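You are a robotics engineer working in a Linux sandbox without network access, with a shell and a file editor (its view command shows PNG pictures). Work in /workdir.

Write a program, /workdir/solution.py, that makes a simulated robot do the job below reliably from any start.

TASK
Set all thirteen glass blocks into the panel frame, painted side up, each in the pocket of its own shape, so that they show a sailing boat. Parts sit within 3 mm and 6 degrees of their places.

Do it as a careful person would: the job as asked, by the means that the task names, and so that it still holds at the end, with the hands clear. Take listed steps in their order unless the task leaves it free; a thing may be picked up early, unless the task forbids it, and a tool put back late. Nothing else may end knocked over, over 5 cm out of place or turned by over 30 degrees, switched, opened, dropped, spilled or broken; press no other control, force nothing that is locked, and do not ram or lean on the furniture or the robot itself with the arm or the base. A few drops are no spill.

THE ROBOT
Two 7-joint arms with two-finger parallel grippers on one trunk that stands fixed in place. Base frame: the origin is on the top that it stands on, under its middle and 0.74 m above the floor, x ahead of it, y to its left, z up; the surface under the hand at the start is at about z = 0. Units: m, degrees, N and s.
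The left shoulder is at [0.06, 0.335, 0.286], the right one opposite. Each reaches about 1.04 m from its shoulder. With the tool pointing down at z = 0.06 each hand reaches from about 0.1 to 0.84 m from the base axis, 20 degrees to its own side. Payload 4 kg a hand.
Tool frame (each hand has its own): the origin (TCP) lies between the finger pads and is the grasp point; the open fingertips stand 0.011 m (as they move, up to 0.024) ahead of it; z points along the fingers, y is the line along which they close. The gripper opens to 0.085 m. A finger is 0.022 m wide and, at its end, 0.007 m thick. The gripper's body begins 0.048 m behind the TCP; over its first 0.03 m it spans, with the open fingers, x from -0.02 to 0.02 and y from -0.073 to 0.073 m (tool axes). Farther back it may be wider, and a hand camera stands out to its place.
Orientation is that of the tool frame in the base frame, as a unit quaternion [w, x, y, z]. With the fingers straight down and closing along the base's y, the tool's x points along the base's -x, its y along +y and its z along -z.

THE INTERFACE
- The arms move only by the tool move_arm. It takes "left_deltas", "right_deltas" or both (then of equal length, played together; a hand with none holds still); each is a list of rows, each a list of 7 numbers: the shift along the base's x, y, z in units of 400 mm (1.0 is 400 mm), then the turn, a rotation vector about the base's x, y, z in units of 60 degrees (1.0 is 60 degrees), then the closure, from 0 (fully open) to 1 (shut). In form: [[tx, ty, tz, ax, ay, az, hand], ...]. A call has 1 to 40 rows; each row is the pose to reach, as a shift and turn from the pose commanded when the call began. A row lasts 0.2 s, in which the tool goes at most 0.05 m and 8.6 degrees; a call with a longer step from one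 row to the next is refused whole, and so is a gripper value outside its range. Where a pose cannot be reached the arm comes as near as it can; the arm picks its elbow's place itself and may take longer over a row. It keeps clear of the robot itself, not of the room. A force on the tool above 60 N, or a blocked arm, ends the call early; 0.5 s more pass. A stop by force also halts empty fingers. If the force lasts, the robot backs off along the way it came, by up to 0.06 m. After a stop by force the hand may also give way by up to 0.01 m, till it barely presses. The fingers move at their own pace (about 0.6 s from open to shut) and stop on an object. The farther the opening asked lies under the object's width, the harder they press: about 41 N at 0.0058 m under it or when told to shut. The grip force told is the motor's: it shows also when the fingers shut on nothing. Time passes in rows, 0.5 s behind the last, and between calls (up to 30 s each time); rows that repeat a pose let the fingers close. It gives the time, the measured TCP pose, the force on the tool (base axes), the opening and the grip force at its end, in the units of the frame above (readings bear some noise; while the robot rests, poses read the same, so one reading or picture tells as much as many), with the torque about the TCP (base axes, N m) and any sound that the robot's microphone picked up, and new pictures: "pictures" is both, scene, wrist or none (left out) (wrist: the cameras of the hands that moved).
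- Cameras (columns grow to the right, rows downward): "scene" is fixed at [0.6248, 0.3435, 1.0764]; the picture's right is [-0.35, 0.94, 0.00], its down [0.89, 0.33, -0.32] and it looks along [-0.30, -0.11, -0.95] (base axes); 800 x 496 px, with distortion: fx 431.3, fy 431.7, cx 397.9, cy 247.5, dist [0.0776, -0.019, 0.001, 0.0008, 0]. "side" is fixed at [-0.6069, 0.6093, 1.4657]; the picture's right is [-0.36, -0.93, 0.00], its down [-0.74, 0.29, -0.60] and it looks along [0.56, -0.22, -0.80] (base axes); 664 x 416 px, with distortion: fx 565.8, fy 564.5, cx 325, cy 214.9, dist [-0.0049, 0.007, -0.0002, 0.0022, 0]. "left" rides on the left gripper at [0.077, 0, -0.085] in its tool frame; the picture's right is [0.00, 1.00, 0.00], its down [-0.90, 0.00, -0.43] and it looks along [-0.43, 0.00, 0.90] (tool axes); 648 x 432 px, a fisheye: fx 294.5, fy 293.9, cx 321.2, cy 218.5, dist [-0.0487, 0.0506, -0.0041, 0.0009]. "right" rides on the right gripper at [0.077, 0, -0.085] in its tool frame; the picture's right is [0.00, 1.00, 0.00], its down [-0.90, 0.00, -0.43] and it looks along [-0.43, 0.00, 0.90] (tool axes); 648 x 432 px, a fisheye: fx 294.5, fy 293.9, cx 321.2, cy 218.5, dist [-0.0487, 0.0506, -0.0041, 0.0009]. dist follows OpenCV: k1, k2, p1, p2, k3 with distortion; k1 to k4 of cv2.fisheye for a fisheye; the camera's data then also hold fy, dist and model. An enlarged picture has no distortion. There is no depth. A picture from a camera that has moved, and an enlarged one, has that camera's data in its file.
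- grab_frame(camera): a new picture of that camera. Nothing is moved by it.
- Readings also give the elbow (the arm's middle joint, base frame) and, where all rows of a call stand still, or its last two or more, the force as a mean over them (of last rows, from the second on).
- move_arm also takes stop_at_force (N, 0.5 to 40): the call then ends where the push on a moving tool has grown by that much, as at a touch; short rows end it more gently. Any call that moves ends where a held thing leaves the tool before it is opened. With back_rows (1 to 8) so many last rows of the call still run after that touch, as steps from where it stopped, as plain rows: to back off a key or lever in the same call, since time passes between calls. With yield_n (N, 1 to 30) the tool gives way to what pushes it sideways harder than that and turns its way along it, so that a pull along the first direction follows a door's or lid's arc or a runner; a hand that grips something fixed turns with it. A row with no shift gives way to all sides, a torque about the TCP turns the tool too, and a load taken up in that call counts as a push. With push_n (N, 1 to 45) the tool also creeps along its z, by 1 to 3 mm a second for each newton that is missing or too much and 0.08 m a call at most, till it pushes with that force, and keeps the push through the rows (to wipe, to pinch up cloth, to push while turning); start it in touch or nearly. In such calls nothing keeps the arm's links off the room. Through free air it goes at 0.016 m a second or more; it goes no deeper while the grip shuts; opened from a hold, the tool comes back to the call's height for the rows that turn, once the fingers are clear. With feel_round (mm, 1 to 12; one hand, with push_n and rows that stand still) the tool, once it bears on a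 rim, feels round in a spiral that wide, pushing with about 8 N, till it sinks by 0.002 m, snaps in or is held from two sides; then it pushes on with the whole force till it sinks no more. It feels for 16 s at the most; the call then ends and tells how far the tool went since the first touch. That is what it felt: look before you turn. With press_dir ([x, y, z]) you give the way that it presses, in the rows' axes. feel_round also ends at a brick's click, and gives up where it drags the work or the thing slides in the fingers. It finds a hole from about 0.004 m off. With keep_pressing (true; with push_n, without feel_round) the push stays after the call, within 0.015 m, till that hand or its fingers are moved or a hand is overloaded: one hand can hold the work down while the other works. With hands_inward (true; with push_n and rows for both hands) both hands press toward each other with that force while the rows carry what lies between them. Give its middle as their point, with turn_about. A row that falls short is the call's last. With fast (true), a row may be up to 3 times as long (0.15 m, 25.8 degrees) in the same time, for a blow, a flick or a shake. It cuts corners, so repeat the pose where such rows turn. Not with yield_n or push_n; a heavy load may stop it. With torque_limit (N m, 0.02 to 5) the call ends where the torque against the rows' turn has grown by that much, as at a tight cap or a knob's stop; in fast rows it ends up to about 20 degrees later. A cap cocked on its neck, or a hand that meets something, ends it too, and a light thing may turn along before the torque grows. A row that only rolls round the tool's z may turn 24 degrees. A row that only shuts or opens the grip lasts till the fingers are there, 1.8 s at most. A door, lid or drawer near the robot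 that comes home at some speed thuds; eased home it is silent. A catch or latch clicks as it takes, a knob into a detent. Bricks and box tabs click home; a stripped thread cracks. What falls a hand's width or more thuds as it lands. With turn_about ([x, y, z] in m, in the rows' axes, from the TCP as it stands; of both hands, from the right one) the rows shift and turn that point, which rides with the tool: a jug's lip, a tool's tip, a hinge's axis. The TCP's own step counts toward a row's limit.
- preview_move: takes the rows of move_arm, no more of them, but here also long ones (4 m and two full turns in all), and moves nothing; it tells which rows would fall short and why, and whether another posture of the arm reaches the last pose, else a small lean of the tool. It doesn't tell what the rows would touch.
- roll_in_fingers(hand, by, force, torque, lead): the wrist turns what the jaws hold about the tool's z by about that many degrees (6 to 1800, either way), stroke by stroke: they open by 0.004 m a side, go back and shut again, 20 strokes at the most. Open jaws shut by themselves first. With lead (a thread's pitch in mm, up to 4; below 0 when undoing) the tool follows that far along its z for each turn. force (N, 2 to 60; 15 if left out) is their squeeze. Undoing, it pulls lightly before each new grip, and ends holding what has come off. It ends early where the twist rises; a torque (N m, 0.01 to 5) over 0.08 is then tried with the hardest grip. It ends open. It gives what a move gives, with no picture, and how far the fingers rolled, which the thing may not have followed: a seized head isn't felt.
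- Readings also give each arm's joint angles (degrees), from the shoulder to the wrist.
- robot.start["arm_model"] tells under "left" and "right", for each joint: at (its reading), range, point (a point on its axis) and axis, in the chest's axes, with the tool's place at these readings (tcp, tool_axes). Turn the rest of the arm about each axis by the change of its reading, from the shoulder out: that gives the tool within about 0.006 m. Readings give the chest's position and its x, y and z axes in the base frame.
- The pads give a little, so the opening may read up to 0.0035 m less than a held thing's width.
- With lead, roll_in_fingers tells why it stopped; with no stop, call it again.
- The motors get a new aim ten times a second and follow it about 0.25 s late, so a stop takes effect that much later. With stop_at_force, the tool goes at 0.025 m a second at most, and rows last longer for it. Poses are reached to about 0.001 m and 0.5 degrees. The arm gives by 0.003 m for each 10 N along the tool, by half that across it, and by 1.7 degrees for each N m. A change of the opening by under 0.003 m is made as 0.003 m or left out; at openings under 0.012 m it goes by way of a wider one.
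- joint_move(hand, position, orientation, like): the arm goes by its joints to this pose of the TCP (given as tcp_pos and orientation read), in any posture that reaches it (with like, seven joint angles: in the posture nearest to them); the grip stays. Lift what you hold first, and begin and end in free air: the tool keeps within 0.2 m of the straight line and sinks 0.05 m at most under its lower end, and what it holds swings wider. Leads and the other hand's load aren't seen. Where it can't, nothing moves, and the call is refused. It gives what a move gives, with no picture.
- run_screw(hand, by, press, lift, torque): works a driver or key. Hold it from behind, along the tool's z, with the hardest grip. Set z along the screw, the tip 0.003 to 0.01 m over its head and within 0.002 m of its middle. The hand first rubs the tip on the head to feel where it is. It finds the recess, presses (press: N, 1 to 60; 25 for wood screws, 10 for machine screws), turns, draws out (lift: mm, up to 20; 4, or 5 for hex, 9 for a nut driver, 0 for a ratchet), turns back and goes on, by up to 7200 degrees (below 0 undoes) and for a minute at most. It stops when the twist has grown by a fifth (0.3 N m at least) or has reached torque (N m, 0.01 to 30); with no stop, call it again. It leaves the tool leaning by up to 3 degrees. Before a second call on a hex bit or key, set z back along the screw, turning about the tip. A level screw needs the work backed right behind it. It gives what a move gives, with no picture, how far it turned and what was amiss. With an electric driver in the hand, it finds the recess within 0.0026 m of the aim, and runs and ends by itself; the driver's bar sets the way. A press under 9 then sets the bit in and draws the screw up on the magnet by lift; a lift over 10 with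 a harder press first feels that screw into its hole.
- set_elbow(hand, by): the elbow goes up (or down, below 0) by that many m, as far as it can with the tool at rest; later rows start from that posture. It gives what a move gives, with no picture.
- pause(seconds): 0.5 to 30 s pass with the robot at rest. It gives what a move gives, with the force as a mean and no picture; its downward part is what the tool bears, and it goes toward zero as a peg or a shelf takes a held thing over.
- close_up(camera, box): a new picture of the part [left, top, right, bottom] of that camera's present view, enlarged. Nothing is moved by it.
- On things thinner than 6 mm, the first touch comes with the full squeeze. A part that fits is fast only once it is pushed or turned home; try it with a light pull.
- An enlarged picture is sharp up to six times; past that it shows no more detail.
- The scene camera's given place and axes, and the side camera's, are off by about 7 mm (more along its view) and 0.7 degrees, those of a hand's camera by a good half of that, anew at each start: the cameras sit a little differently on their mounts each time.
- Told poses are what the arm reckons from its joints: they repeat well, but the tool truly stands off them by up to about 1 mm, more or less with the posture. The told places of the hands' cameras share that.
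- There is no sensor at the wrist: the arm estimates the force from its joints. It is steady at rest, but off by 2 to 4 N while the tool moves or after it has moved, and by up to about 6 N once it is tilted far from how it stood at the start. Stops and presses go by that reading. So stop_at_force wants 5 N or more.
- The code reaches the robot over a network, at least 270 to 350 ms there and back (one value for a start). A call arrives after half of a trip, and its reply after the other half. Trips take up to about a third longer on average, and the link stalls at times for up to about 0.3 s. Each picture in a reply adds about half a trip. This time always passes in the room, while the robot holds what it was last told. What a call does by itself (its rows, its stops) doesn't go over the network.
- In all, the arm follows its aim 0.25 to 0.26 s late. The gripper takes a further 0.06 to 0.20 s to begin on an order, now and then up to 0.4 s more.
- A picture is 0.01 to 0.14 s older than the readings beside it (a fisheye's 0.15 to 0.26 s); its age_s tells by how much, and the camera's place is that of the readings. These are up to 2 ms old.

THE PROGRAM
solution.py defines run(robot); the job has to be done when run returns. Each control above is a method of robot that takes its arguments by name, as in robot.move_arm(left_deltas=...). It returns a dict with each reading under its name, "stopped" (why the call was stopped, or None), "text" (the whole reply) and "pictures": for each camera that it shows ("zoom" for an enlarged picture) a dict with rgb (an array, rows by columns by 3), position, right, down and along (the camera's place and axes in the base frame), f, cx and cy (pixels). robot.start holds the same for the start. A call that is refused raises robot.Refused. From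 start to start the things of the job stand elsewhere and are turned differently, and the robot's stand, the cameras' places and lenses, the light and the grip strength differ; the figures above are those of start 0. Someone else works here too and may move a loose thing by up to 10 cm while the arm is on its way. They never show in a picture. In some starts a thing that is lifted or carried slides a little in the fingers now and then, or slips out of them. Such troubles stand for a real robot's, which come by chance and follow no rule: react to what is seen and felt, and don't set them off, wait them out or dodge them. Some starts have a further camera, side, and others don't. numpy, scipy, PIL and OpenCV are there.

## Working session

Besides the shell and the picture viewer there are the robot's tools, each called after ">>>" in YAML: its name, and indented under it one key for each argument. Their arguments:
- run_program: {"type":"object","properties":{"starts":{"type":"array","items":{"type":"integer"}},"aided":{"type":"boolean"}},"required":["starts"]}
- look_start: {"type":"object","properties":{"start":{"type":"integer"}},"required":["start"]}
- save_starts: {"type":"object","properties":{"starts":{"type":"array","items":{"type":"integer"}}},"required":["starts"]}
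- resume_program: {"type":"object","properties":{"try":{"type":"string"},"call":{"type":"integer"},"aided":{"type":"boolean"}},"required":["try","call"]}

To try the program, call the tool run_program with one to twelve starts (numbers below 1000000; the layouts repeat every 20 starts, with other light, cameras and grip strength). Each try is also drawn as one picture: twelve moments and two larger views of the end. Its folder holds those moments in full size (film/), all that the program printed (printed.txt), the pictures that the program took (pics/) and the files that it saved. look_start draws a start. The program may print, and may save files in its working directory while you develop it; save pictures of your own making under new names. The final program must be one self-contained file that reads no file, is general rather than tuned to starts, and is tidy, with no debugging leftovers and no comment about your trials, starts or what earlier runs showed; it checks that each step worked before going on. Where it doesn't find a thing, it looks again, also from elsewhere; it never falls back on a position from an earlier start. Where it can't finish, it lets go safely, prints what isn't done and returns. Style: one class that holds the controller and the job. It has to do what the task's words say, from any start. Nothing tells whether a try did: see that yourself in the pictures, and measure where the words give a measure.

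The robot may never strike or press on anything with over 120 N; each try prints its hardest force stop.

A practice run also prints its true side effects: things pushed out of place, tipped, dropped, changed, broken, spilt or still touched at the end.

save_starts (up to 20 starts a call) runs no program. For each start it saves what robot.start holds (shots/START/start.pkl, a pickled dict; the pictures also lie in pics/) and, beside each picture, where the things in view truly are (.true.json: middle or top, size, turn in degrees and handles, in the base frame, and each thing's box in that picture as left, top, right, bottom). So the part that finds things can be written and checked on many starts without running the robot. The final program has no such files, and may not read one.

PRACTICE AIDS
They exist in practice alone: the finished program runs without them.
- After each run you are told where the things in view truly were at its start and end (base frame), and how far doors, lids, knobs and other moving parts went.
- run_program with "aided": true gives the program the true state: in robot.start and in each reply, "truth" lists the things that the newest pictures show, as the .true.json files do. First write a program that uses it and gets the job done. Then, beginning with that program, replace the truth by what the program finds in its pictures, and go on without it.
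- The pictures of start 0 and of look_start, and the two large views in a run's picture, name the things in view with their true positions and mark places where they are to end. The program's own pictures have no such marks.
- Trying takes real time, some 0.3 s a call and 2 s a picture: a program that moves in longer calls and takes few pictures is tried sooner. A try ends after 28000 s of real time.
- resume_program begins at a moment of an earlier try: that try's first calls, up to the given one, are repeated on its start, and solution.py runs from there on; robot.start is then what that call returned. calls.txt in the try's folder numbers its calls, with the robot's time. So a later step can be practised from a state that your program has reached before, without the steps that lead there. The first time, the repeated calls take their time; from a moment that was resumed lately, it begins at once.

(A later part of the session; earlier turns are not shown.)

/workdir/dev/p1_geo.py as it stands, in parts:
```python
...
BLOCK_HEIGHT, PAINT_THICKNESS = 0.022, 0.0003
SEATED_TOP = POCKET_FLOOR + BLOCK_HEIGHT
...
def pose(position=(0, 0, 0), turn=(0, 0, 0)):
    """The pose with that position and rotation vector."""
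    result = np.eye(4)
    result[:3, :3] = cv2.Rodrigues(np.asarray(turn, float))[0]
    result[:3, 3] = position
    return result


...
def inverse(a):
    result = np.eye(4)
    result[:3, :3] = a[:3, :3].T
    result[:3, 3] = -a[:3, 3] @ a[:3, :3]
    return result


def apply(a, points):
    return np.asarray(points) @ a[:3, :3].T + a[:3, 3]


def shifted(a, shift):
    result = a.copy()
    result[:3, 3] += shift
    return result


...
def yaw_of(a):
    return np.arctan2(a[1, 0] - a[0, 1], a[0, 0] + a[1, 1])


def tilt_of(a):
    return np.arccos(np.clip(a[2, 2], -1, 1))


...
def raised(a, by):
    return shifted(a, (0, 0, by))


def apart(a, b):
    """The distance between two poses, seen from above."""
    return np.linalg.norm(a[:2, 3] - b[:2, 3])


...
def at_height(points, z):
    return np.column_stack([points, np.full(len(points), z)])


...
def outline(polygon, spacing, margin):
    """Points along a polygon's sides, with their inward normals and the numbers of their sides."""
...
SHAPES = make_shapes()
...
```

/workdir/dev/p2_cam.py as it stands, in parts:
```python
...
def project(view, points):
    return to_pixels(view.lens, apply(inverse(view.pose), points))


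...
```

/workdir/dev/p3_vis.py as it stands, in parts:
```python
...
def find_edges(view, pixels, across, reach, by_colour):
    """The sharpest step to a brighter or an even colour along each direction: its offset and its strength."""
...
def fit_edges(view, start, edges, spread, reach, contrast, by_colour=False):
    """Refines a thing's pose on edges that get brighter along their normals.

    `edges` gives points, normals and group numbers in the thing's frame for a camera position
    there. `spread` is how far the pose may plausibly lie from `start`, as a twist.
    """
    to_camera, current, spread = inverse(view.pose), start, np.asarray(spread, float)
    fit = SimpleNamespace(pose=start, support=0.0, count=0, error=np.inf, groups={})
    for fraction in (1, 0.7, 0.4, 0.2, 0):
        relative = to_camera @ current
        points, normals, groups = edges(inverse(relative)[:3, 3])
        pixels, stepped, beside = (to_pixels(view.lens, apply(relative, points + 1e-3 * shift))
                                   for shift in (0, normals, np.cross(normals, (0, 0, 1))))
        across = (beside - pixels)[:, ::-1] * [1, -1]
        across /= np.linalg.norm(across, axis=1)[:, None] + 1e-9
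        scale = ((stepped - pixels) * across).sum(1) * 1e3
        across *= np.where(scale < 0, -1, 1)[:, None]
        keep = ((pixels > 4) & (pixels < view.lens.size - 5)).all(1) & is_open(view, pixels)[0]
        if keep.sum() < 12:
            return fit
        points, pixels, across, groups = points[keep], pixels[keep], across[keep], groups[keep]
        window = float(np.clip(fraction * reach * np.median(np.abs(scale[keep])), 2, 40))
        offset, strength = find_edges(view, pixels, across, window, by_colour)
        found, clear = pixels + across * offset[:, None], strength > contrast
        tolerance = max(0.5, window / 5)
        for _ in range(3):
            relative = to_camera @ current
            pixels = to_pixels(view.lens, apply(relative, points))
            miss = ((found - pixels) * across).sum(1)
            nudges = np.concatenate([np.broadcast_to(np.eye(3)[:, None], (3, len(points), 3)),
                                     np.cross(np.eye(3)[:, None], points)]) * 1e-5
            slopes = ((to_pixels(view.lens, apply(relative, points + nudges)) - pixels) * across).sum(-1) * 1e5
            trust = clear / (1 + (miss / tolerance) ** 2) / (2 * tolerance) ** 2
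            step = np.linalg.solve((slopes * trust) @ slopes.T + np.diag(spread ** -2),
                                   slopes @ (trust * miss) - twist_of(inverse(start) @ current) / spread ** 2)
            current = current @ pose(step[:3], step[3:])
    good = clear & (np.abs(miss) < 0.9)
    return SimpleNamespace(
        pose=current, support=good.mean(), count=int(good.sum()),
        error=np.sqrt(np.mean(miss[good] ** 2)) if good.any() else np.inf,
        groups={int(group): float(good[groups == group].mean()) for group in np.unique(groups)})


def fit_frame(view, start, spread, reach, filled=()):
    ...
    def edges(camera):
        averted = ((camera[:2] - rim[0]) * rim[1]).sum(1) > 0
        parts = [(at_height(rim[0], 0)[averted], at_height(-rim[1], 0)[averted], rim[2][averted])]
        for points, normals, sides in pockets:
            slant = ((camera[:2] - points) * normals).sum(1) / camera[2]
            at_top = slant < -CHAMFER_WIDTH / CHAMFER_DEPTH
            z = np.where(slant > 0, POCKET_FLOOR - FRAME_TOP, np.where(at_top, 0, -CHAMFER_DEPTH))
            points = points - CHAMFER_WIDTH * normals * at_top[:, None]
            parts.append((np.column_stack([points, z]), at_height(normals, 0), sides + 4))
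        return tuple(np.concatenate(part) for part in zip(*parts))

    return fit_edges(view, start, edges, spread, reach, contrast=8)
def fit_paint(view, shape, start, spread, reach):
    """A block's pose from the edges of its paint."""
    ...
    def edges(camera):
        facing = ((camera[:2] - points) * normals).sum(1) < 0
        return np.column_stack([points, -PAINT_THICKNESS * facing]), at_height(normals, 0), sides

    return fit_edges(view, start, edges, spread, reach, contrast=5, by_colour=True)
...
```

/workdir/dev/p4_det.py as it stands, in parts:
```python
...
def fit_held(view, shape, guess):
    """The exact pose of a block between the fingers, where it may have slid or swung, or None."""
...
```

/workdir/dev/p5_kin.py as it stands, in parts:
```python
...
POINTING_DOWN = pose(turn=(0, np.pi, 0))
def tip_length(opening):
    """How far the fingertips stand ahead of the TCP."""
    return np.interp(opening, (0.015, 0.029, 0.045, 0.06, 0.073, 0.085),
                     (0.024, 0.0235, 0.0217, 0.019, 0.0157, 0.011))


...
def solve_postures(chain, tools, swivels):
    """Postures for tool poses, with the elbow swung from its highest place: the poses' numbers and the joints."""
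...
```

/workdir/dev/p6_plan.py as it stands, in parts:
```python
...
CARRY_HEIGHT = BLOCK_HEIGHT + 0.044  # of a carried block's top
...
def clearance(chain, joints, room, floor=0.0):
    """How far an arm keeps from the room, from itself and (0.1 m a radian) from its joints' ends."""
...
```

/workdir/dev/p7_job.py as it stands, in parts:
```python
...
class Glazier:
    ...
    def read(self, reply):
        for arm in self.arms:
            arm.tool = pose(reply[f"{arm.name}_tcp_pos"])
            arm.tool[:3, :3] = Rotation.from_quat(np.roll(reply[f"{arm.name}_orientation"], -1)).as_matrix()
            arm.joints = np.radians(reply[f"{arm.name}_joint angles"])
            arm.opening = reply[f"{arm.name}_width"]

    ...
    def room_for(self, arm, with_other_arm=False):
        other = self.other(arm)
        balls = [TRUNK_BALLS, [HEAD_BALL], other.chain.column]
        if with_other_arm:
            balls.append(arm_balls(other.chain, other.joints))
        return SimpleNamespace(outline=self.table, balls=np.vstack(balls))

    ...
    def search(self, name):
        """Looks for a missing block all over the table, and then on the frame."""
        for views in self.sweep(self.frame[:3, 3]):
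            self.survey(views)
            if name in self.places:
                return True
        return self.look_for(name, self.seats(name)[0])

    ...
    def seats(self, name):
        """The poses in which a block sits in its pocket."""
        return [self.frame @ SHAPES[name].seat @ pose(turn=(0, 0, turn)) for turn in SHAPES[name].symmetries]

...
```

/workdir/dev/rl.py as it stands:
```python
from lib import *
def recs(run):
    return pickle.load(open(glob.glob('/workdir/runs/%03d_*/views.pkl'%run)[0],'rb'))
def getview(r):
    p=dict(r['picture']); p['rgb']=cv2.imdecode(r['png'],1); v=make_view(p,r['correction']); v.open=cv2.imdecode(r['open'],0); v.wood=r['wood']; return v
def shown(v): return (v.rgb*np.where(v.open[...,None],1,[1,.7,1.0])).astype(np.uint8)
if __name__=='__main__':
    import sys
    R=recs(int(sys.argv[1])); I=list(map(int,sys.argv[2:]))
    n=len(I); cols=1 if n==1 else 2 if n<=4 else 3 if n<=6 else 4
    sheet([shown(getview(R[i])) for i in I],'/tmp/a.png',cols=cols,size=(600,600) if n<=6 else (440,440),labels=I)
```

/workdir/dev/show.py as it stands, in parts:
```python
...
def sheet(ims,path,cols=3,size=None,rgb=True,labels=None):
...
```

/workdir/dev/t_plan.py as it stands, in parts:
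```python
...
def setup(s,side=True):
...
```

```bash
cd /workdir/runs/009_start0; sed -n '128,180p;494,630p' trace.txt | cut -c1-200 | grep -v "paint.*s=0.[56]" | head -120
```

```text
 38   87.7     move_arm left 4 [0.3579, 0.3793, 0.0681] w 0.0427 F [1.6, -1.3, 0.7] g 0.0 q [11.4, 35.3, 28.9, 117.6, -18.8, 48.7, 23.4]  
 39   90.1     move_arm left 3 [0.3581, 0.3791, 0.0325] w 0.0427 F [1.5, -1.8, 2.9] g 0.0 q [9.3, 40.0, 26.1, 118.5, -21.9, 43.3, 25.1]  
 40   91.8     move_arm left 3 [0.3581, 0.379, 0.0327] w 0.0288 F [1.6, -0.5, 3.7] g 36.8 q [9.3, 40.0, 26.1, 118.5, -21.9, 43.2, 25.2]  
 40   91.8   = take -> True 
 41   99.8   move_arm left 36 [0.3574, 0.2321, 0.0761] w 0.0288 F [0.7, -0.2, -0.6] g 36.7 q [40.5, 25.8, 9.0, 132.0, 28.8, 25.2, 63.6]  
 42  101.5   move_arm left 4 [0.3565, 0.221, 0.0773] w 0.0288 F [1.3, -0.7, -1.0] g 36.1 q [41.9, 24.8, 8.2, 134.0, 34.6, 22.2, 67.2]  
 42  101.5   insert left teal <6.8 -0.0 10.6 y180.0 t164.0>
 43  101.5     view 14 left zoom
 43  101.5       paint teal fit(<360.6 225.0 66.8 y-134.1 t0.5> s=0.77 n=83 e=0.15 {0: 0.79, 1: 0.33, 2: 0.9, 3: 0.94})
 43  101.5       paint teal fit(<360.6 225.1 66.8 y-134.1 t0.5> s=0.77 n=83 e=0.15 {0: 0.79, 1: 0.33, 2: 0.9, 3: 0.94})
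 43  101.5       paint teal fit(<360.6 225.1 66.8 y-134.1 t0.5> s=0.77 n=83 e=0.15 {0: 0.79, 1: 0.33, 2: 0.9, 3: 0.94})
 43  101.5       paint teal fit(<360.6 225.0 66.8 y-134.1 t0.5> s=0.77 n=83 e=0.15 {0: 0.79, 1: 0.33, 2: 0.9, 3: 0.94})
 43  101.5       paint teal fit(<360.6 225.0 66.8 y-134.1 t0.5> s=0.77 n=83 e=0.15 {0: 0.79, 1: 0.33, 2: 0.9, 3: 0.94})
 43  101.5       paint teal fit(<360.7 225.1 66.8 y-134.1 t0.5> s=0.77 n=83 e=0.16 {0: 0.79, 1: 0.33, 2: 0.9, 3: 0.94})
 43  101.5       paint teal fit(<360.6 225.0 66.8 y-134.1 t0.4> s=0.72 n=78 e=0.18 {0: 0.79, 1: 0.0, 2: 0.93, 3: 0.94})
 43  101.5       paint teal fit(<359.0 223.5 66.6 y-134.4 t2.8> s=0.73 n=79 e=0.34 {0: 0.79, 1: 1.0, 2: 0.53, 3: 0.67})
 43  101.5       paint teal fit(<360.6 225.0 66.8 y-134.1 t0.4> s=0.72 n=78 e=0.19 {0: 0.79, 1: 0.0, 2: 0.93, 3: 0.94})
 43  101.5       paint teal fit(<360.6 225.1 66.8 y-134.1 t0.5> s=0.78 n=84 e=0.16 {0: 0.79, 1: 0.33, 2: 0.93, 3: 0.94})
 43  101.5     = fit_held teal -> None 
 43  101.5     = fit_frame <416.2 170.1 15.0 y-134.1 t0.0> -> fit(<416.5 170.9 15.0 y-134.1 t0.1> s=0.83 n=172 e=0.31 {0: 1.0, 4: 0.63, 5: 1.0, 6: 0.77, 7: 1.0}) 
 43  101.5     = is_free left -> True 
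 44  103.6     move_arm left 2 [0.3557, 0.2229, 0.0817] w 0.0288 F [-0.3, -1.5, -0.7] g 37.4 q [47.2, 22.2, 17.1, 140.3, 42.5, 11.3, 60.1]  
 45  103.6     view 15 left zoom
 45  103.6       paint teal fit(<361.2 226.1 71.0 y-134.3 t7.1> s=0.75 n=81 e=0.18 {0: 0.81, 1: 0.39, 2: 0.73, 3: 1.0})
 45  103.6       paint teal fit(<361.2 226.1 71.0 y-134.3 t7.2> s=0.75 n=81 e=0.19 {0: 0.81, 1: 0.39, 2: 0.73, 3: 1.0})
 45  103.6       paint teal fit(<361.2 226.1 71.0 y-134.3 t7.2> s=0.75 n=81 e=0.19 {0: 0.81, 1: 0.39, 2: 0.73, 3: 1.0})
 45  103.6       paint teal fit(<361.2 226.1 71.0 y-134.3 t7.1> s=0.74 n=80 e=0.15 {0: 0.81, 1: 0.39, 2: 0.7, 3: 1.0})
 45  103.6       paint teal fit(<361.2 226.1 71.0 y-134.3 t7.1> s=0.74 n=80 e=0.13 {0: 0.81, 1: 0.39, 2: 0.7, 3: 1.0})
 45  103.6       paint teal fit(<361.2 226.1 70.9 y-134.3 t7.2> s=0.74 n=80 e=0.18 {0: 0.81, 1: 0.39, 2: 0.7, 3: 1.0})
 45  103.6       paint teal fit(<361.2 226.1 71.0 y-134.3 t7.1> s=0.74 n=80 e=0.14 {0: 0.81, 1: 0.39, 2: 0.7, 3: 1.0})
 45  103.6       paint teal fit(<361.2 226.1 70.9 y-134.3 t7.2> s=0.74 n=80 e=0.19 {0: 0.81, 1: 0.39, 2: 0.7, 3: 1.0})
 45  103.6     = fit_held teal -> None 
 45  103.6     = fit_frame <416.5 170.9 15.0 y-134.1 t0.0> -> fit(<416.6 171.2 14.9 y-134.1 t0.1> s=0.96 n=214 e=0.30 {0: 1.0, 4: 0.94, 5: 0.91, 6: 0.96, 7: 1.0}) 
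 45  103.6     = is_free left -> False 
 45  103.6   = insert -> False (0.9s)
 46  112.5   move_arm left 36 [0.3587, 0.3747, 0.0761] w 0.0288 F [1.5, -1.9, -0.4] g 36.4 q [14.0, 34.4, 30.0, 117.3, -17.6, 49.7, 24.5]  
 47  113.7   move_arm left 2 [0.3587, 0.3792, 0.0768] w 0.0288 F [2.6, -2.3, -0.3] g 36.7 q [12.6, 34.5, 30.5, 117.2, -18.9, 50.2, 23.4]  
 47  113.7   set_down left teal <351.9 378.4 22.0 y6.6 t0.0> <6.8 -0.0 10.6 y180.0 t164.0>
 48  116.5     move_arm left 3 [0.358, 0.3796, 0.033] w 0.0288 F [1.2, -0.3, 3.9] g 36.9 q [9.7, 40.1, 26.9, 118.6, -22.5, 43.4, 26.3]  
 48  116.5     let_go left teal <351.9 378.4 22.0 y6.6 t0.0>
 49  118.6       move_arm left 3 [0.3579, 0.3796, 0.033] w 0.0341 F [1.6, -0.2, 1.0] g 0.1 q [9.8, 40.1, 27.0, 118.6, -22.5, 43.3, 26.2]  
 50  120.6       move_arm left 6 [0.3582, 0.3793, 0.1112] w 0.0341 F [1.6, -0.4, -0.9] g 0.1 q [13.6, 29.9, 31.5, 115.5, -15.4, 55.6, 20.6]  
 50  120.6       inspect left teal [0.352, 0.378, 0.022] 0.0781
 51  120.6         view 16 left zoom
 51  120.6           paint teal fit(<351.5 377.9 21.9 y6.5 t0.2> s=1.00 n=108 e=0.08 {0: 1.0, 1: 1.0, 2: 1.0, 3: 1.0})
 51  120.6         = fit_resting teal -> <351.5 377.9 21.9 y6.5 t0.2> 
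 51  120.6         note teal <351.5 377.9 21.9 y6.5 t0.2>  
 51  120.6       = inspect -> True 
144  309.2   insert left orange <-1.9 -0.0 9.7 y0.0 t180.0>
145  309.2     view 35 left zoom
145  309.2       paint orange fit(<409.3 138.1 66.0 y-134.1 t0.5> s=0.73 n=72 e=0.17 {0: 0.77, 1: 1.0, 2: 1.0, 3: 0.22})
145  309.2       paint orange fit(<409.3 138.1 66.0 y-134.1 t0.6> s=0.73 n=72 e=0.17 {0: 0.73, 1: 1.0, 2: 1.0, 3: 0.26})
145  309.2       paint orange fit(<409.3 138.1 66.0 y-134.1 t0.6> s=0.73 n=72 e=0.17 {0: 0.73, 1: 1.0, 2: 1.0, 3: 0.26})
145  309.2       paint orange fit(<409.3 138.1 66.0 y-134.1 t0.5> s=0.72 n=71 e=0.16 {0: 0.73, 1: 1.0, 2: 1.0, 3: 0.22})
145  309.2       paint orange fit(<409.3 138.1 66.0 y-134.1 t0.5> s=0.73 n=72 e=0.17 {0: 0.77, 1: 1.0, 2: 1.0, 3: 0.22})
145  309.2       paint orange fit(<409.4 138.1 65.9 y-134.1 t0.5> s=0.73 n=72 e=0.17 {0: 0.77, 1: 1.0, 2: 1.0, 3: 0.22})
145  309.2       paint orange fit(<409.4 138.1 66.0 y-134.1 t0.5> s=0.73 n=72 e=0.17 {0: 0.77, 1: 1.0, 2: 1.0, 3: 0.22})
145  309.2       paint orange fit(<409.3 138.1 66.0 y-134.1 t0.6> s=0.73 n=72 e=0.17 {0: 0.73, 1: 1.0, 2: 1.0, 3: 0.26})
145  309.2       paint orange fit(<409.3 138.1 66.0 y-134.1 t0.5> s=0.72 n=71 e=0.16 {0: 0.73, 1: 1.0, 2: 1.0, 3: 0.22})
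145  309.2       paint orange fit(<409.4 138.1 65.9 y-134.1 t0.5> s=0.73 n=72 e=0.18 {0: 0.77, 1: 1.0, 2: 1.0, 3: 0.22})
145  309.2       paint orange fit(<409.4 138.1 66.0 y-134.1 t0.5> s=0.73 n=72 e=0.17 {0: 0.77, 1: 1.0, 2: 1.0, 3: 0.22})
145  309.2     = fit_held orange -> None 
145  309.2     = fit_frame <416.2 171.0 15.0 y-134.1 t0.0> -> fit(<416.5 170.7 15.4 y-134.1 t0.1> s=0.87 n=164 e=0.15 {4: 0.77, 5: 0.97, 6: 0.85, 7: 0.98}) 
145  309.2     = is_free left -> True 
146  311.2     move_arm left 2 [0.4117, 0.14, 0.0821] w 0.0449 F [0.3, -0.1, 0.1] g 36.4 q [4.4, 32.4, -30.8, 119.1, 30.8, 29.1, 77.4]  
147  311.2     view 36 left zoom
147  311.2       paint orange fit(<410.2 136.1 72.4 y-134.4 t6.2> s=0.84 n=83 e=0.20 {0: 0.85, 1: 0.79, 2: 1.0, 3: 0.78})
147  311.2     = fit_held orange -> <410.2 136.1 72.4 y-134.4 t6.2> 
147  311.2     = fit_frame <416.5 170.7 15.0 y-134.1 t0.0> -> fit(<416.4 170.6 15.2 y-134.1 t0.1> s=0.89 n=170 e=0.12 {4: 0.78, 5: 1.0, 6: 0.92, 7: 0.95}) 
147  311.2     = is_free left -> True 
148  313.8     move_arm left 2 [0.4119, 0.1417, 0.0751] w 0.0449 F [0.3, -1.7, -0.8] g 36.6 q [5.4, 36.0, -31.6, 113.4, 29.0, 37.9, 79.1]  
149  313.8     view 37 left zoom
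149  313.8       paint orange fit(<409.5 138.6 65.7 y-134.4 t0.4> s=0.73 n=72 e=0.16 {0: 0.85, 1: 0.93, 2: 1.0, 3: 0.22})
149  313.8       paint orange fit(<409.5 138.6 65.8 y-134.4 t0.4> s=0.73 n=72 e=0.16 {0: 0.85, 1: 0.93, 2: 1.0, 3: 0.22})
149  313.8       paint orange fit(<409.5 138.6 65.7 y-134.4 t0.4> s=0.73 n=72 e=0.19 {0: 0.85, 1: 0.93, 2: 1.0, 3: 0.22})
149  313.8       paint orange fit(<409.5 138.6 65.7 y-134.5 t0.4> s=0.70 n=69 e=0.16 {0: 0.85, 1: 0.83, 2: 1.0, 3: 0.22})
149  313.8       paint orange fit(<409.5 138.6 65.7 y-134.5 t0.4> s=0.73 n=72 e=0.19 {0: 0.85, 1: 0.93, 2: 1.0, 3: 0.22})
149  313.8       paint orange fit(<409.7 138.9 65.6 y-134.7 t1.7> s=0.72 n=71 e=0.45 {0: 0.81, 1: 0.69, 2: 0.76, 3: 0.63})
149  313.8       paint orange fit(<409.5 138.6 65.7 y-134.4 t0.3> s=0.73 n=72 e=0.19 {0: 0.85, 1: 0.93, 2: 1.0, 3: 0.22})
149  313.8       paint orange fit(<409.5 138.6 65.7 y-134.5 t0.3> s=0.71 n=70 e=0.16 {0: 0.85, 1: 0.86, 2: 1.0, 3: 0.22})
149  313.8       paint orange fit(<409.5 138.6 65.7 y-134.5 t0.4> s=0.72 n=71 e=0.19 {0: 0.85, 1: 0.9, 2: 1.0, 3: 0.22})
149  313.8     = fit_held orange -> None 
149  313.8     = fit_frame <416.4 170.6 15.0 y-134.1 t0.0> -> fit(<416.2 170.6 15.2 y-134.1 t0.1> s=0.88 n=170 e=0.14 {4: 0.77, 5: 1.0, 6: 0.84, 7: 0.98}) 
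149  313.8     = is_free left -> True 
150  316.5     move_arm left 2 [0.4106, 0.1404, 0.0818] w 0.0449 F [0.9, -1.2, -1.9] g 35.9 q [14.3, 33.3, -26.1, 114.8, 33.8, 38.4, 69.9]  
151  316.5     view 38 left zoom
151  316.5       paint orange fit(<409.1 138.2 72.3 y-134.0 t6.6> s=0.83 n=82 e=0.16 {0: 0.81, 1: 1.0, 2: 0.94, 3: 0.59})
151  316.5     = fit_held orange -> <409.1 138.2 72.3 y-134.0 t6.6> 
151  316.5     = fit_frame <416.2 170.6 15.0 y-134.1 t0.0> -> fit(<416.4 170.8 15.3 y-134.1 t0.1> s=0.85 n=197 e=0.11 {4: 0.76, 5: 0.95, 6: 0.79, 7: 1.0}) 
151  316.5     = is_free left -> True 
152  318.3     move_arm left 2 [0.4123, 0.1407, 0.0749] w 0.0449 F [0.0, -1.4, -1.7] g 37.0 q [6.1, 36.0, -31.1, 113.1, 28.8, 38.1, 78.5]  
153  318.3     view 39 left zoom
153  318.3       paint orange fit(<410.3 137.3 65.6 y-133.9 t0.0> s=0.72 n=71 e=0.15 {0: 0.77, 1: 0.97, 2: 1.0, 3: 0.22})
153  318.3       paint orange fit(<410.3 137.3 65.6 y-133.9 t0.0> s=0.71 n=70 e=0.15 {0: 0.77, 1: 0.93, 2: 1.0, 3: 0.22})
153  318.3       paint orange fit(<410.2 137.3 65.6 y-133.9 t0.0> s=0.72 n=71 e=0.15 {0: 0.77, 1: 0.97, 2: 1.0, 3: 0.22})
153  318.3       paint orange fit(<410.2 137.3 65.6 y-133.9 t0.0> s=0.71 n=70 e=0.15 {0: 0.77, 1: 0.93, 2: 1.0, 3: 0.22})
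153  318.3       paint orange fit(<410.3 137.3 65.6 y-133.9 t0.0> s=0.72 n=71 e=0.15 {0: 0.77, 1: 0.97, 2: 1.0, 3: 0.22})
153  318.3       paint orange fit(<410.3 137.3 65.6 y-133.9 t0.0> s=0.71 n=70 e=0.15 {0: 0.77, 1: 0.93, 2: 1.0, 3: 0.22})
153  318.3       paint orange fit(<410.3 137.3 65.6 y-133.9 t0.0> s=0.72 n=71 e=0.15 {0: 0.77, 1: 0.97, 2: 1.0, 3: 0.22})
153  318.3       paint orange fit(<410.3 137.3 65.5 y-133.9 t0.1> s=0.72 n=71 e=0.14 {0: 0.77, 1: 0.97, 2: 1.0, 3: 0.22})
153  318.3       paint orange fit(<410.3 137.3 65.6 y-133.9 t0.0> s=0.73 n=72 e=0.15 {0: 0.77, 1: 1.0, 2: 1.0, 3: 0.22})
153  318.3     = fit_held orange -> None 
153  318.3     = fit_frame <416.4 170.8 15.0 y-134.1 t0.0> -> fit(<416.3 170.3 15.3 y-134.1 t0.1> s=0.89 n=171 e=0.14 {4: 0.77, 5: 1.0, 6: 0.88, 7: 0.98}) 
153  318.3     = is_free left -> True 
154  320.5     move_arm left 2 [0.4115, 0.1418, 0.0803] w 0.0449 F [1.3, -2.1, -3.1] g 37.0 q [3.4, 32.4, -30.9, 119.8, 30.7, 27.8, 77.7]  
155  320.5     view 40 left zoom
155  320.5       paint orange fit(<410.4 138.5 71.1 y-133.9 t7.3> s=0.74 n=73 e=0.14 {0: 0.88, 1: 0.97, 2: 0.94, 3: 0.22})
155  320.5     = fit_held orange -> None 
155  320.5     = fit_frame <416.3 170.3 15.0 y-134.1 t0.0> -> fit(<416.4 170.7 15.5 y-134.1 t0.1> s=0.89 n=167 e=0.12 {4: 0.75, 5: 1.0, 6: 0.94, 7: 0.95}) 
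155  320.5     = is_free left -> True 
156  322.8     move_arm left 3 [0.4128, 0.1404, 0.0809] w 0.0449 F [1.0, -0.3, -1.4] g 36.5 q [9.4, 38.3, -29.6, 106.1, 25.3, 48.9, 81.2]  
157  322.8     view 41 left zoom
157  322.8       paint orange fit(<409.9 138.3 71.5 y-134.0 t6.9> s=0.78 n=77 e=0.19 {0: 0.92, 1: 1.0, 2: 1.0, 3: 0.26})
157  322.8       paint orange fit(<409.9 138.3 71.5 y-134.0 t6.8> s=0.78 n=77 e=0.19 {0: 0.92, 1: 1.0, 2: 1.0, 3: 0.26})
157  322.8       paint orange fit(<409.9 138.3 71.5 y-134.0 t6.8> s=0.77 n=76 e=0.16 {0: 0.88, 1: 1.0, 2: 1.0, 3: 0.26})
157  322.8       paint orange fit(<409.9 138.3 71.5 y-134.0 t6.8> s=0.78 n=77 e=0.19 {0: 0.92, 1: 1.0, 2: 1.0, 3: 0.26})
157  322.8       paint orange fit(<410.1 138.5 71.5 y-133.9 t6.7> s=0.72 n=71 e=0.22 {0: 0.92, 1: 0.79, 2: 1.0, 3: 0.26})
157  322.8       paint orange fit(<409.9 138.3 71.5 y-134.0 t6.8> s=0.77 n=76 e=0.16 {0: 0.88, 1: 1.0, 2: 1.0, 3: 0.26})
157  322.8       paint orange fit(<409.9 138.3 71.5 y-134.0 t6.8> s=0.78 n=77 e=0.18 {0: 0.92, 1: 1.0, 2: 1.0, 3: 0.26})
157  322.8       paint orange fit(<409.9 138.3 71.5 y-134.0 t6.8> s=0.76 n=75 e=0.15 {0: 0.85, 1: 1.0, 2: 1.0, 3: 0.26})
```

```bash
cd /workdir/dev; python3 - <<'E'
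from rl import *
R=recs(9)
ims=[getview(R[i]).rgb.astype(np.uint8) for i in (14,15,35,36)]
print([i.shape for i in ims])
sheet(ims,'/tmp/a.png',cols=2,size=(760,760),labels=[14,15,35,36])
E
```

```text
[(648, 648, 3), (648, 648, 3), (648, 648, 3), (648, 648, 3)]
```

View /tmp/a.png

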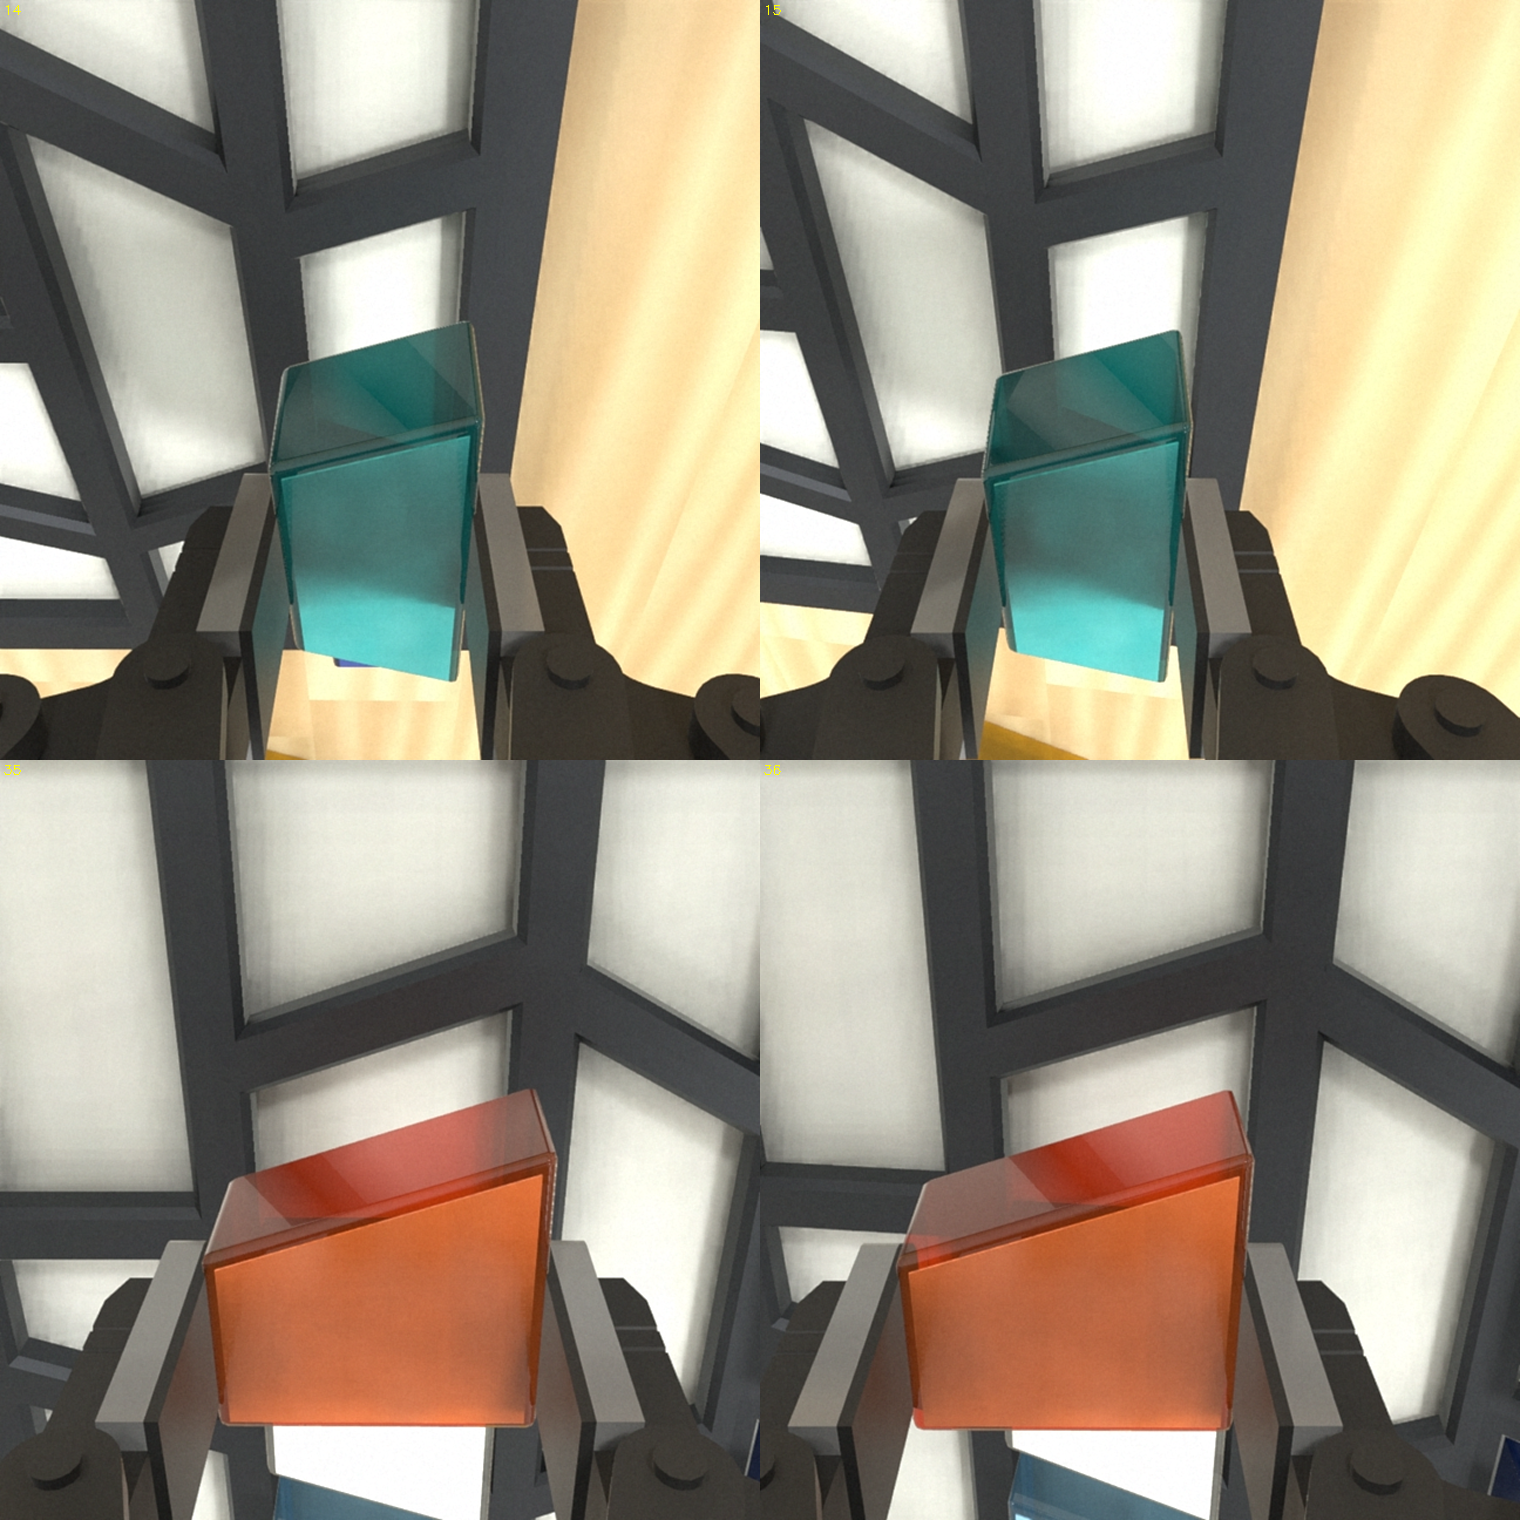

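```bash
cd /workdir/dev; cat > t_stuck.py <<'E'
from t_plan import *
SW=np.radians(np.arange(-75,76,15))
for s,n,seat in ((2,'teal',0),(3,'teal',0),(11,'right sky',0),(5,'navy',1)):
    g,T,_=setup(s)
    p=g.seats(n)[0] if seat else g.places[n]
    print(s,n,p[:2,3],np.degrees(yaw_of(p)))
    print(' near:',[(m,(g.places[m][:2,3]-p[:2,3]).round(3).tolist()) for m in g.places if m!=n and apart(g.places[m],p)<.13])
    for arm in g.arms:
      for flip in (0,180):
        print(' ',arm.name,'flip',flip,'rows roll, cols pitch -60..60')
        rows=[]
        for roll in (-30,-20,-10,0,10,20,30):
            row=[]
            for pitch in range(-60,61,10):
                gp=pose((0,0,-.012))@pose(turn=(0,0,np.radians(flip)))@pose(turn=np.radians((roll,pitch,0)))@POINTING_DOWN@pose((0,0,-tip_length(SHAPES[n].width)))
                i,q=solve_postures(arm.chain,[p@gp],SW)
                c=clearance(arm.chain,q,g.room_for(arm)).max()*1000 if len(q) else -99
                row.append(c)
            if max(row)>-5: print('   %4d'%roll,' '.join('%4d'%c if c>-30 else '   .' for c in row))
E
python3 t_stuck.py
```

```text
2 teal [0.026 0.243] -8.0
 near: []
  left flip 0 rows roll, cols pitch -60..60
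     20    .    .    .    .    .   -4   -8   -8   -4    0    0    1   -1
     30    .    .    .    .    .   -1    7    7   10   11    6    0  -10
  left flip 180 rows roll, cols pitch -60..60
    -30    .   -6    6   11   10    7    7   -1    .    .    .    .    .
    -20  -25    0    0    0   -4   -8   -8   -4    .    .    .    .    .
  right flip 0 rows roll, cols pitch -60..60
     10    .    .    .    .    .   -3   -8  -11  -13  -13  -11   -9   -5
     20    .    .    .    .    .    3    2    0    0    0    0    1   -1
     30    .    .    .    .    .   -1   14   12   12   11    6    0  -10
  right flip 180 rows roll, cols pitch -60..60
    -30    .   -6    6   11   12   12   14   -1    .    .    .    .    .
    -20  -25    0    0    0    0    0    2    4    .    .    .    .    .
    -10  -21   -9  -11  -13  -13  -11   -8   -3    .    .    .    .    .
3 teal [ 0.105 -0.003] 79.0
 near: [('green', [0.052, -0.11]), ('left sky', [0.014, 0.093])]
  left flip 0 rows roll, cols pitch -60..60
     10    .  -19   -1   -9  -15  -19  -18  -13   -6   -3  -13  -17  -13
     20  -25    0    5   -1   -6   -8   -7   -3    2   10    2    0   -1
     30    .   -6    6    9    5    4    5    8   13   11    6    0  -10
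  left flip 180 rows roll, cols pitch -60..60
    -30    .   -6    6   11   13    8    5    4    5    9    6    0  -10
    -20  -25    0    2   10    2   -3   -7   -8   -6   -1    5   10  -10
    -10  -21  -17  -13   -3   -6  -13  -18  -19  -15   -9   -1  -19    .
  right flip 0 rows roll, cols pitch -60..60
    -10    .    .    .  -18    .    .    .  -28  -13   -2    0  -15    .
      0    .    .    .  -23  -21  -27  -26  -19  -10   -1    8   13    9
     10    .    .    .  -22  -15  -19  -18  -13   -6    2   12   18    5
     20  -28    .  -28  -15   -6   -8   -7   -3    2   10   17   10   -1
     30    .  -17  -13   -3    5    4    5    8   13   11    6    0  -10
  right flip 180 rows roll, cols pitch -60..60
    -30    .   -6    6   11   13    8    5    4    5   -3  -13  -17  -13
    -20  -25    0   17   10    2   -3   -7   -8   -6  -15  -28    .  -28
    -10  -21    3   12    2   -6  -13  -18  -19  -15  -22    .    .    .
      0  -20    4    8   -1  -10  -19  -26  -27  -21  -23    .    .    .
     10    .  -15    0   -2  -13  -28    .    .    .  -18    .    .    .
11 right sky [ 0.031 -0.244] 3.0000000000000004
 near: []
  left flip 0 rows roll, cols pitch -60..60
    -30    .    .    .    .    .    3   11    9    8    7    5    0  -10
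    -20    .    .    .    .    .    2    0   -2   -4   -5   -5   -3   -2
  left flip 180 rows roll, cols pitch -60..60
     20  -25   -3   -5   -5   -4   -2    0    5    .    .    .    .    .
     30    .   -7    5    7    8    9   11    8    .    .    .    .    .
  right flip 0 rows roll, cols pitch -60..60
    -30    .    .    .    .    .    3    6    6    8    7    5    0  -10
    -20    .    .    .    .    .   -5   -9   -9   -5   -5   -5   -3   -2
  right flip 180 rows roll, cols pitch -60..60
     20  -25   -3   -5   -5   -5   -9   -9   -5    .    .    .    .    .
     30    .   -7    5    7    8    6    6    8    .    .    .    .    .
5 navy [0.106 0.009] -67.0
 near: []
  left flip 0 rows roll, cols pitch -60..60
    -30    .    .    .  -20   -4    4    7   11   17   18   13    7   -3
    -20    .    .    .  -28   -9   -8   -5    0    7   15   23   17    5
    -10    .    .    .  -28  -20  -20  -16   -9   -1    7   17   26   12
      0    .    .    .  -22  -28  -28  -24  -15   -6    3   13   20   16
     10    .    .  -21  -26    .    .    .  -17   -7    2   12   15   12
     20    .    .    .    .    .    .    .  -19   -5    0   -2  -15  -19
  left flip 180 rows roll, cols pitch -60..60
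    -20  -19  -15   -2    0   -8  -19    .    .    .    .    .    .    .
    -10  -14   10   12    2   -7  -17    .    .    .  -26  -21    .    .
      0  -13   11   13    3   -6  -15  -24  -28  -28  -22    .    .    .
     10  -14   10   17    7   -1   -9  -16  -20  -20  -28    .    .    .
     20  -18    6   23   15    7    0   -5   -8   -9  -28    .    .    .
     30  -23    0   13   18   17   11    7    4   -4  -20    .    .    .
  right flip 0 rows roll, cols pitch -60..60
    -30    .   -6    8    5    3    4    7   11   17   18   13    7   -3
    -20    .    .   -4   -6   -9   -8   -5    0    7   15   18   16    5
    -10    .    .   -9  -16  -20  -20  -16   -9   -1    7    2    0    3
  right flip 180 rows roll, cols pitch -60..60
     10  -14    0    2    7   -1   -9  -16  -20  -20  -16   -9    .    .
     20  -18    6   18   15    7    0   -5   -8   -9   -6   -4    .    .
     30  -23    0   13   18   17   11    7    4    3    5    8   -6    .
```

```bash
cd /workdir/dev; cp -r /workdir/dev /workdir/dev_v1; python3 - <<'E'
s=open('p3_vis.py').read()
s=s.replace('''    `edges` gives points, normals and group numbers in the thing's frame for a camera position
    there. `spread` is how far the pose may plausibly lie from `start`, as a twist.''','''    `edges` gives points, normals, group numbers and leeways in the thing's frame for a camera
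    position there. `spread` is how far the pose may plausibly lie from `start`, as a twist.''')
s=s.replace("points, normals, groups = edges(inverse(relative)[:3, 3])","points, normals, groups, leeway = edges(inverse(relative)[:3, 3])")
s=s.replace('''        window = float(np.clip(fraction * reach * np.median(np.abs(scale[keep])), 2, 40))
        offset, strength = find_edges(view, pixels, across, window, by_colour)
        found, clear = pixels + across * offset[:, None], strength > contrast
        tolerance = max(0.5, window / 5)
''','''        window = float(np.clip(fraction * reach * np.median(np.abs(scale[keep])), 2, 40))
        leeway = np.abs(leeway * scale)[keep]
        stride = across * (1 + leeway / window)[:, None]
        offset, strength = find_edges(view, pixels, stride, window, by_colour)
        found, clear = pixels + stride * offset[:, None], strength > contrast
        tolerance = max(0.5, window / 5) + leeway
''')
s=s.replace('''    good = clear & (np.abs(miss) < 0.9)
''','''    miss = np.maximum(np.abs(miss) - leeway, 0)
    good = clear & (miss < 0.9)
''')
s=s.replace("        return tuple(np.concatenate(part) for part in zip(*parts))\n","        return *(np.concatenate(part) for part in zip(*parts)), 0\n")
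s=s.replace('''        facing = ((camera[:2] - points) * normals).sum(1) < 0
        return np.column_stack([points, -PAINT_THICKNESS * facing]), at_height(normals, 0), sides
''','''        slant = ((camera[:2] - points) * normals).sum(1) / camera[2]
        leeway = 0.0006 * (slant > 0.4)  # seen flatly, a far edge blends into the glass rim behind it
        return (np.column_stack([points - leeway[:, None] * normals, -PAINT_THICKNESS * (slant < 0)]),
                at_height(normals, 0), sides, leeway)
''')
open('p3_vis.py','w').write(s)
E
cat > t_held.py <<'E'
from rl import *
import sys,re
for run in map(int,sys.argv[1:]):
    R=recs(run); tr=open(glob.glob('/workdir/runs/%03d_*/trace.txt'%run)[0]).read().split('\n')
    v=None
    for l in tr:
        m=re.search(r'view (\d+)',l)
        if m: v=int(m.group(1))
        m=re.search(r'= fit_held (.*) -> (.*)',l)
        if m:
            n=m.group(1); r=R[v]; view=getview(r); view.open[:]=1
            best=None
            for t in SHAPES[n].symmetries:
                guess=raised(r['frame']@SHAPES[n].seat@pose(turn=(0,0,t)),CARRY_HEIGHT-SEATED_TOP)
            guess=shifted(guess,(0,0,0))
            f=fit_paint(view,SHAPES[n],guess,(0.004, 0.0015, 0.004, 0.02, 0.15, 0.02), 0.004)
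            p=fit_held(view,SHAPES[n],guess)
            print(run,v,n,m.group(2)[:45],'|',None if p is None else '<%.1f %.1f %.1f y%.1f t%.1f>'%(*(p[:3,3]*1000),np.degrees(yaw_of(p)),np.degrees(tilt_of(p))),'s%.2f e%.2f'%(f.support,f.error),[round(x,2) for x in f.groups.values()])
E
python3 t_held.py 9; python3 t_held.py 8 | awk '{k=$3 $4; if(!(s[$3]++>1))print}' | head -40
```

```text
9 11 navy <410.3 275.4 65.8 y-134.4 t0.1>  | <410.4 275.5 65.7 y-134.4 t0.1> s0.92 e0.14 [0.86, 1.0, 0.89, 1.0]
9 14 teal None  | <360.6 225.0 66.8 y-134.0 t0.6> s0.78 e0.18 [0.79, 0.33, 0.9, 1.0]
9 15 teal None  | None s0.64 e0.29 [0.83, 0.33, 0.63, 0.5]
9 18 teal <361.7 225.6 66.0 y-134.0 t0.0>  | <361.7 225.6 66.1 y-134.0 t0.3> s0.94 e0.17 [0.83, 1.0, 1.0, 1.0]
9 21 blue <310.9 174.9 62.5 y-133.7 t0.6>  | <310.8 174.8 62.4 y-133.7 t1.3> s0.92 e0.14 [0.82, 1.0, 0.92, 1.0]
9 29 left sky <484.0 214.2 65.5 y-134.1 t0.5>  | <484.0 214.2 65.5 y-134.0 t0.2> s0.94 e0.13 [0.88, 1.0, 0.85, 1.0]
9 32 white <446.9 176.4 64.6 y-134.0 t0.9>  | <446.8 176.3 64.5 y-134.0 t1.3> s0.95 e0.17 [0.84, 1.0, 1.0, 1.0]
9 35 orange None  | <409.3 138.1 66.0 y-134.1 t0.5> s0.93 e0.13 [0.73, 1.0, 1.0, 1.0]
9 36 orange <410.2 136.1 72.4 y-134.4 t6.2>  | None s0.57 e0.37 [0.38, 0.59, 0.29, 0.89]
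9 37 orange None  | <409.5 138.6 65.8 y-134.4 t0.3> s0.90 e0.20 [0.85, 0.79, 1.0, 1.0]
9 38 orange <409.1 138.2 72.3 y-134.0 t6.6>  | <409.0 138.2 72.2 y-134.0 t6.0> s0.64 e0.32 [0.65, 0.97, 0.35, 0.44]
9 39 orange None  | <410.3 137.3 65.6 y-133.9 t0.1> s0.93 e0.15 [0.81, 0.93, 1.0, 1.0]
9 40 orange None  | None s0.71 e0.33 [0.85, 0.38, 1.0, 0.74]
9 41 orange None  | None s0.49 e0.44 [0.35, 0.38, 1.0, 0.44]
9 42 orange <411.0 138.3 71.1 y-134.3 t6.5>  | <410.9 138.3 71.1 y-134.3 t6.0> s0.69 e0.29 [0.77, 1.0, 0.29, 0.52]
9 45 orange <409.6 136.7 64.7 y-133.9 t0.5>  | <409.6 136.7 64.7 y-133.9 t0.3> s0.94 e0.10 [0.77, 1.0, 1.0, 1.0]
9 48 right sky <372.8 99.4 65.1 y-134.2 t0.5>  | <372.8 99.4 65.1 y-134.2 t0.4> s0.95 e0.14 [0.78, 1.0, 0.96, 1.0]
9 51 pale blue <516.2 168.6 65.7 y-134.4 t0.5>  | <516.2 168.6 65.6 y-134.4 t0.8> s0.94 e0.19 [0.78, 1.0, 1.0, 1.0]
9 54 cream <477.3 128.0 62.9 y-133.4 t5.6>  | <477.6 128.2 63.0 y-134.0 t2.8> s0.90 e0.16 [0.71, 0.91, 1.0, 1.0]
9 57 yellow <428.2 78.0 65.7 y46.4 t0.5>  | <428.2 78.0 65.6 y46.4 t0.3> s0.98 e0.12 [1.0, 1.0, 0.94, 1.0]
9 60 aqua <446.6 251.5 66.2 y-133.6 t0.5>  | <446.7 251.6 66.1 y-133.7 t0.8> s0.92 e0.18 [0.74, 1.0, 1.0, 1.0]
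9 63 red <395.3 197.1 63.7 y-134.0 t0.6>  | <395.3 197.2 63.7 y-134.0 t0.4> s0.97 e0.17 [0.95, 1.0, 0.95, 1.0]
9 66 green <338.7 138.8 65.1 y-134.0 t0.4>  | <338.7 138.8 65.1 y-134.0 t0.5> s0.93 e0.21 [0.82, 1.0, 0.95, 1.0]
8 11 navy <424.1 97.2 65.8 y-97.0 t0.9>  | <424.1 97.2 65.7 y-97.0 t0.6> s0.94 e0.13 [0.9, 1.0, 0.92, 1.0]
8 14 teal <414.9 27.7 65.6 y-97.4 t1.8>  | <414.8 26.6 63.9 y-96.8 t0.6> s0.91 e0.16 [0.83, 1.0, 0.9, 1.0]
8 17 blue None  | <405.7 -43.6 65.8 y-97.0 t0.2> s0.92 e0.12 [0.85, 1.0, 0.92, 1.0]
8 18 blue <405.8 -43.9 71.3 y-97.6 t6.1>  | None s0.73 e0.26 [0.82, 0.47, 0.95, 0.33]
8 23 left sky None  | <519.7 92.9 65.8 y-96.9 t1.0> s0.96 e0.16 [0.82, 0.97, 1.0, 1.0]
8 24 left sky None  | None s0.68 e0.25 [1.0, 0.59, 0.96, 0.3]
8 106 white <514.2 37.0 65.6 y-98.0 t0.8>  | <514.2 37.0 65.4 y-97.9 t1.1> s0.94 e0.33 [0.9, 1.0, 1.0, 0.86]
8 109 orange None  | <508.4 -12.8 64.1 y-98.3 t0.7> s1.00 e0.18 [1.0, 1.0, 1.0, 1.0]
8 110 orange None  | None s0.61 e0.40 [0.96, 0.28, 0.12, 0.93]
8 122 right sky None  | <499.0 -66.0 66.2 y-98.2 t0.8> s0.98 e0.14 [1.0, 1.0, 0.93, 1.0]
8 123 right sky None  | None s0.55 e0.27 [0.06, 0.26, 0.96, 0.72]
8 135 pale blue <573.4 76.4 66.0 y-97.3 t0.5>  | <573.4 76.3 65.9 y-97.3 t0.1> s0.93 e0.16 [0.97, 1.0, 0.8, 1.0]
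8 138 cream None  | <568.1 19.7 64.7 y-98.4 t0.5> s0.93 e0.25 [0.71, 1.0, 1.0, 1.0]
8 139 cream None  | None s0.49 e0.32 [0.62, 0.09, 0.0, 1.0]
8 151 yellow <557.4 -50.1 66.5 y-98.2 t0.4>  | <557.4 -50.0 66.5 y81.8 t0.6> s0.93 e0.16 [0.96, 1.0, 0.83, 1.0]
8 154 aqua <468.3 98.5 65.8 y-97.3 t0.2>  | <468.3 98.6 65.7 y-97.4 t0.8> s0.99 e0.14 [1.0, 1.0, 0.95, 1.0]
8 157 red <459.1 24.1 65.4 y-97.3 t0.5>  | <459.1 24.1 65.3 y-97.2 t0.4> s0.94 e0.12 [0.84, 1.0, 0.97, 1.0]
8 160 green <448.8 -55.0 65.5 y-97.8 t0.5>  | <448.8 -54.7 65.6 y-97.9 t0.2> s0.93 e0.28 [0.82, 1.0, 1.0, 0.95]
```

```bash
cd /workdir/dev; cat > t_held2.py <<'E'
from rl import *
import sys
ims=[]
for run,v,n in ((9,14,'teal'),(9,54,'cream'),(9,21,'blue'),(9,32,'white')):
    r=recs(run)[v]; view=getview(r); view.open[:]=1
    guess=raised(r['frame']@SHAPES[n].seat,CARRY_HEIGHT-SEATED_TOP)
    p=fit_held(view,SHAPES[n],guess)
    uv=project(view,apply(p,SHAPES[n].corners)); lo=np.maximum(uv.min(0)-15,0).astype(int); sz=int(np.ptp(uv,axis=0).max()+30)
    k=2.5
    im=cv2.resize(view.rgb.astype(np.uint8),None,fx=k,fy=k,interpolation=cv2.INTER_CUBIC)
    for poly,z,c in ((SHAPES[n].paint,0,(255,0,255)),(SHAPES[n].body,-.0003,(255,0,0)),(SHAPES[n].body,-.022,(0,255,0))):
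        pts=outline(poly,0.003,0)[0]; q=(project(view,apply(p,at_height(pts,z)))+.5)*k-.5
        for a in q: cv2.circle(im,tuple(np.round(a*16).astype(int)),24,c,-1,cv2.LINE_AA,4)
    ims.append(im[int(lo[1]*k):int((lo[1]+sz)*k),int(lo[0]*k):int((lo[0]+sz)*k)])
sheet(ims,'/tmp/a.png',cols=2,size=(760,760))
E
python3 t_held2.py
```

```text
(no output)
```

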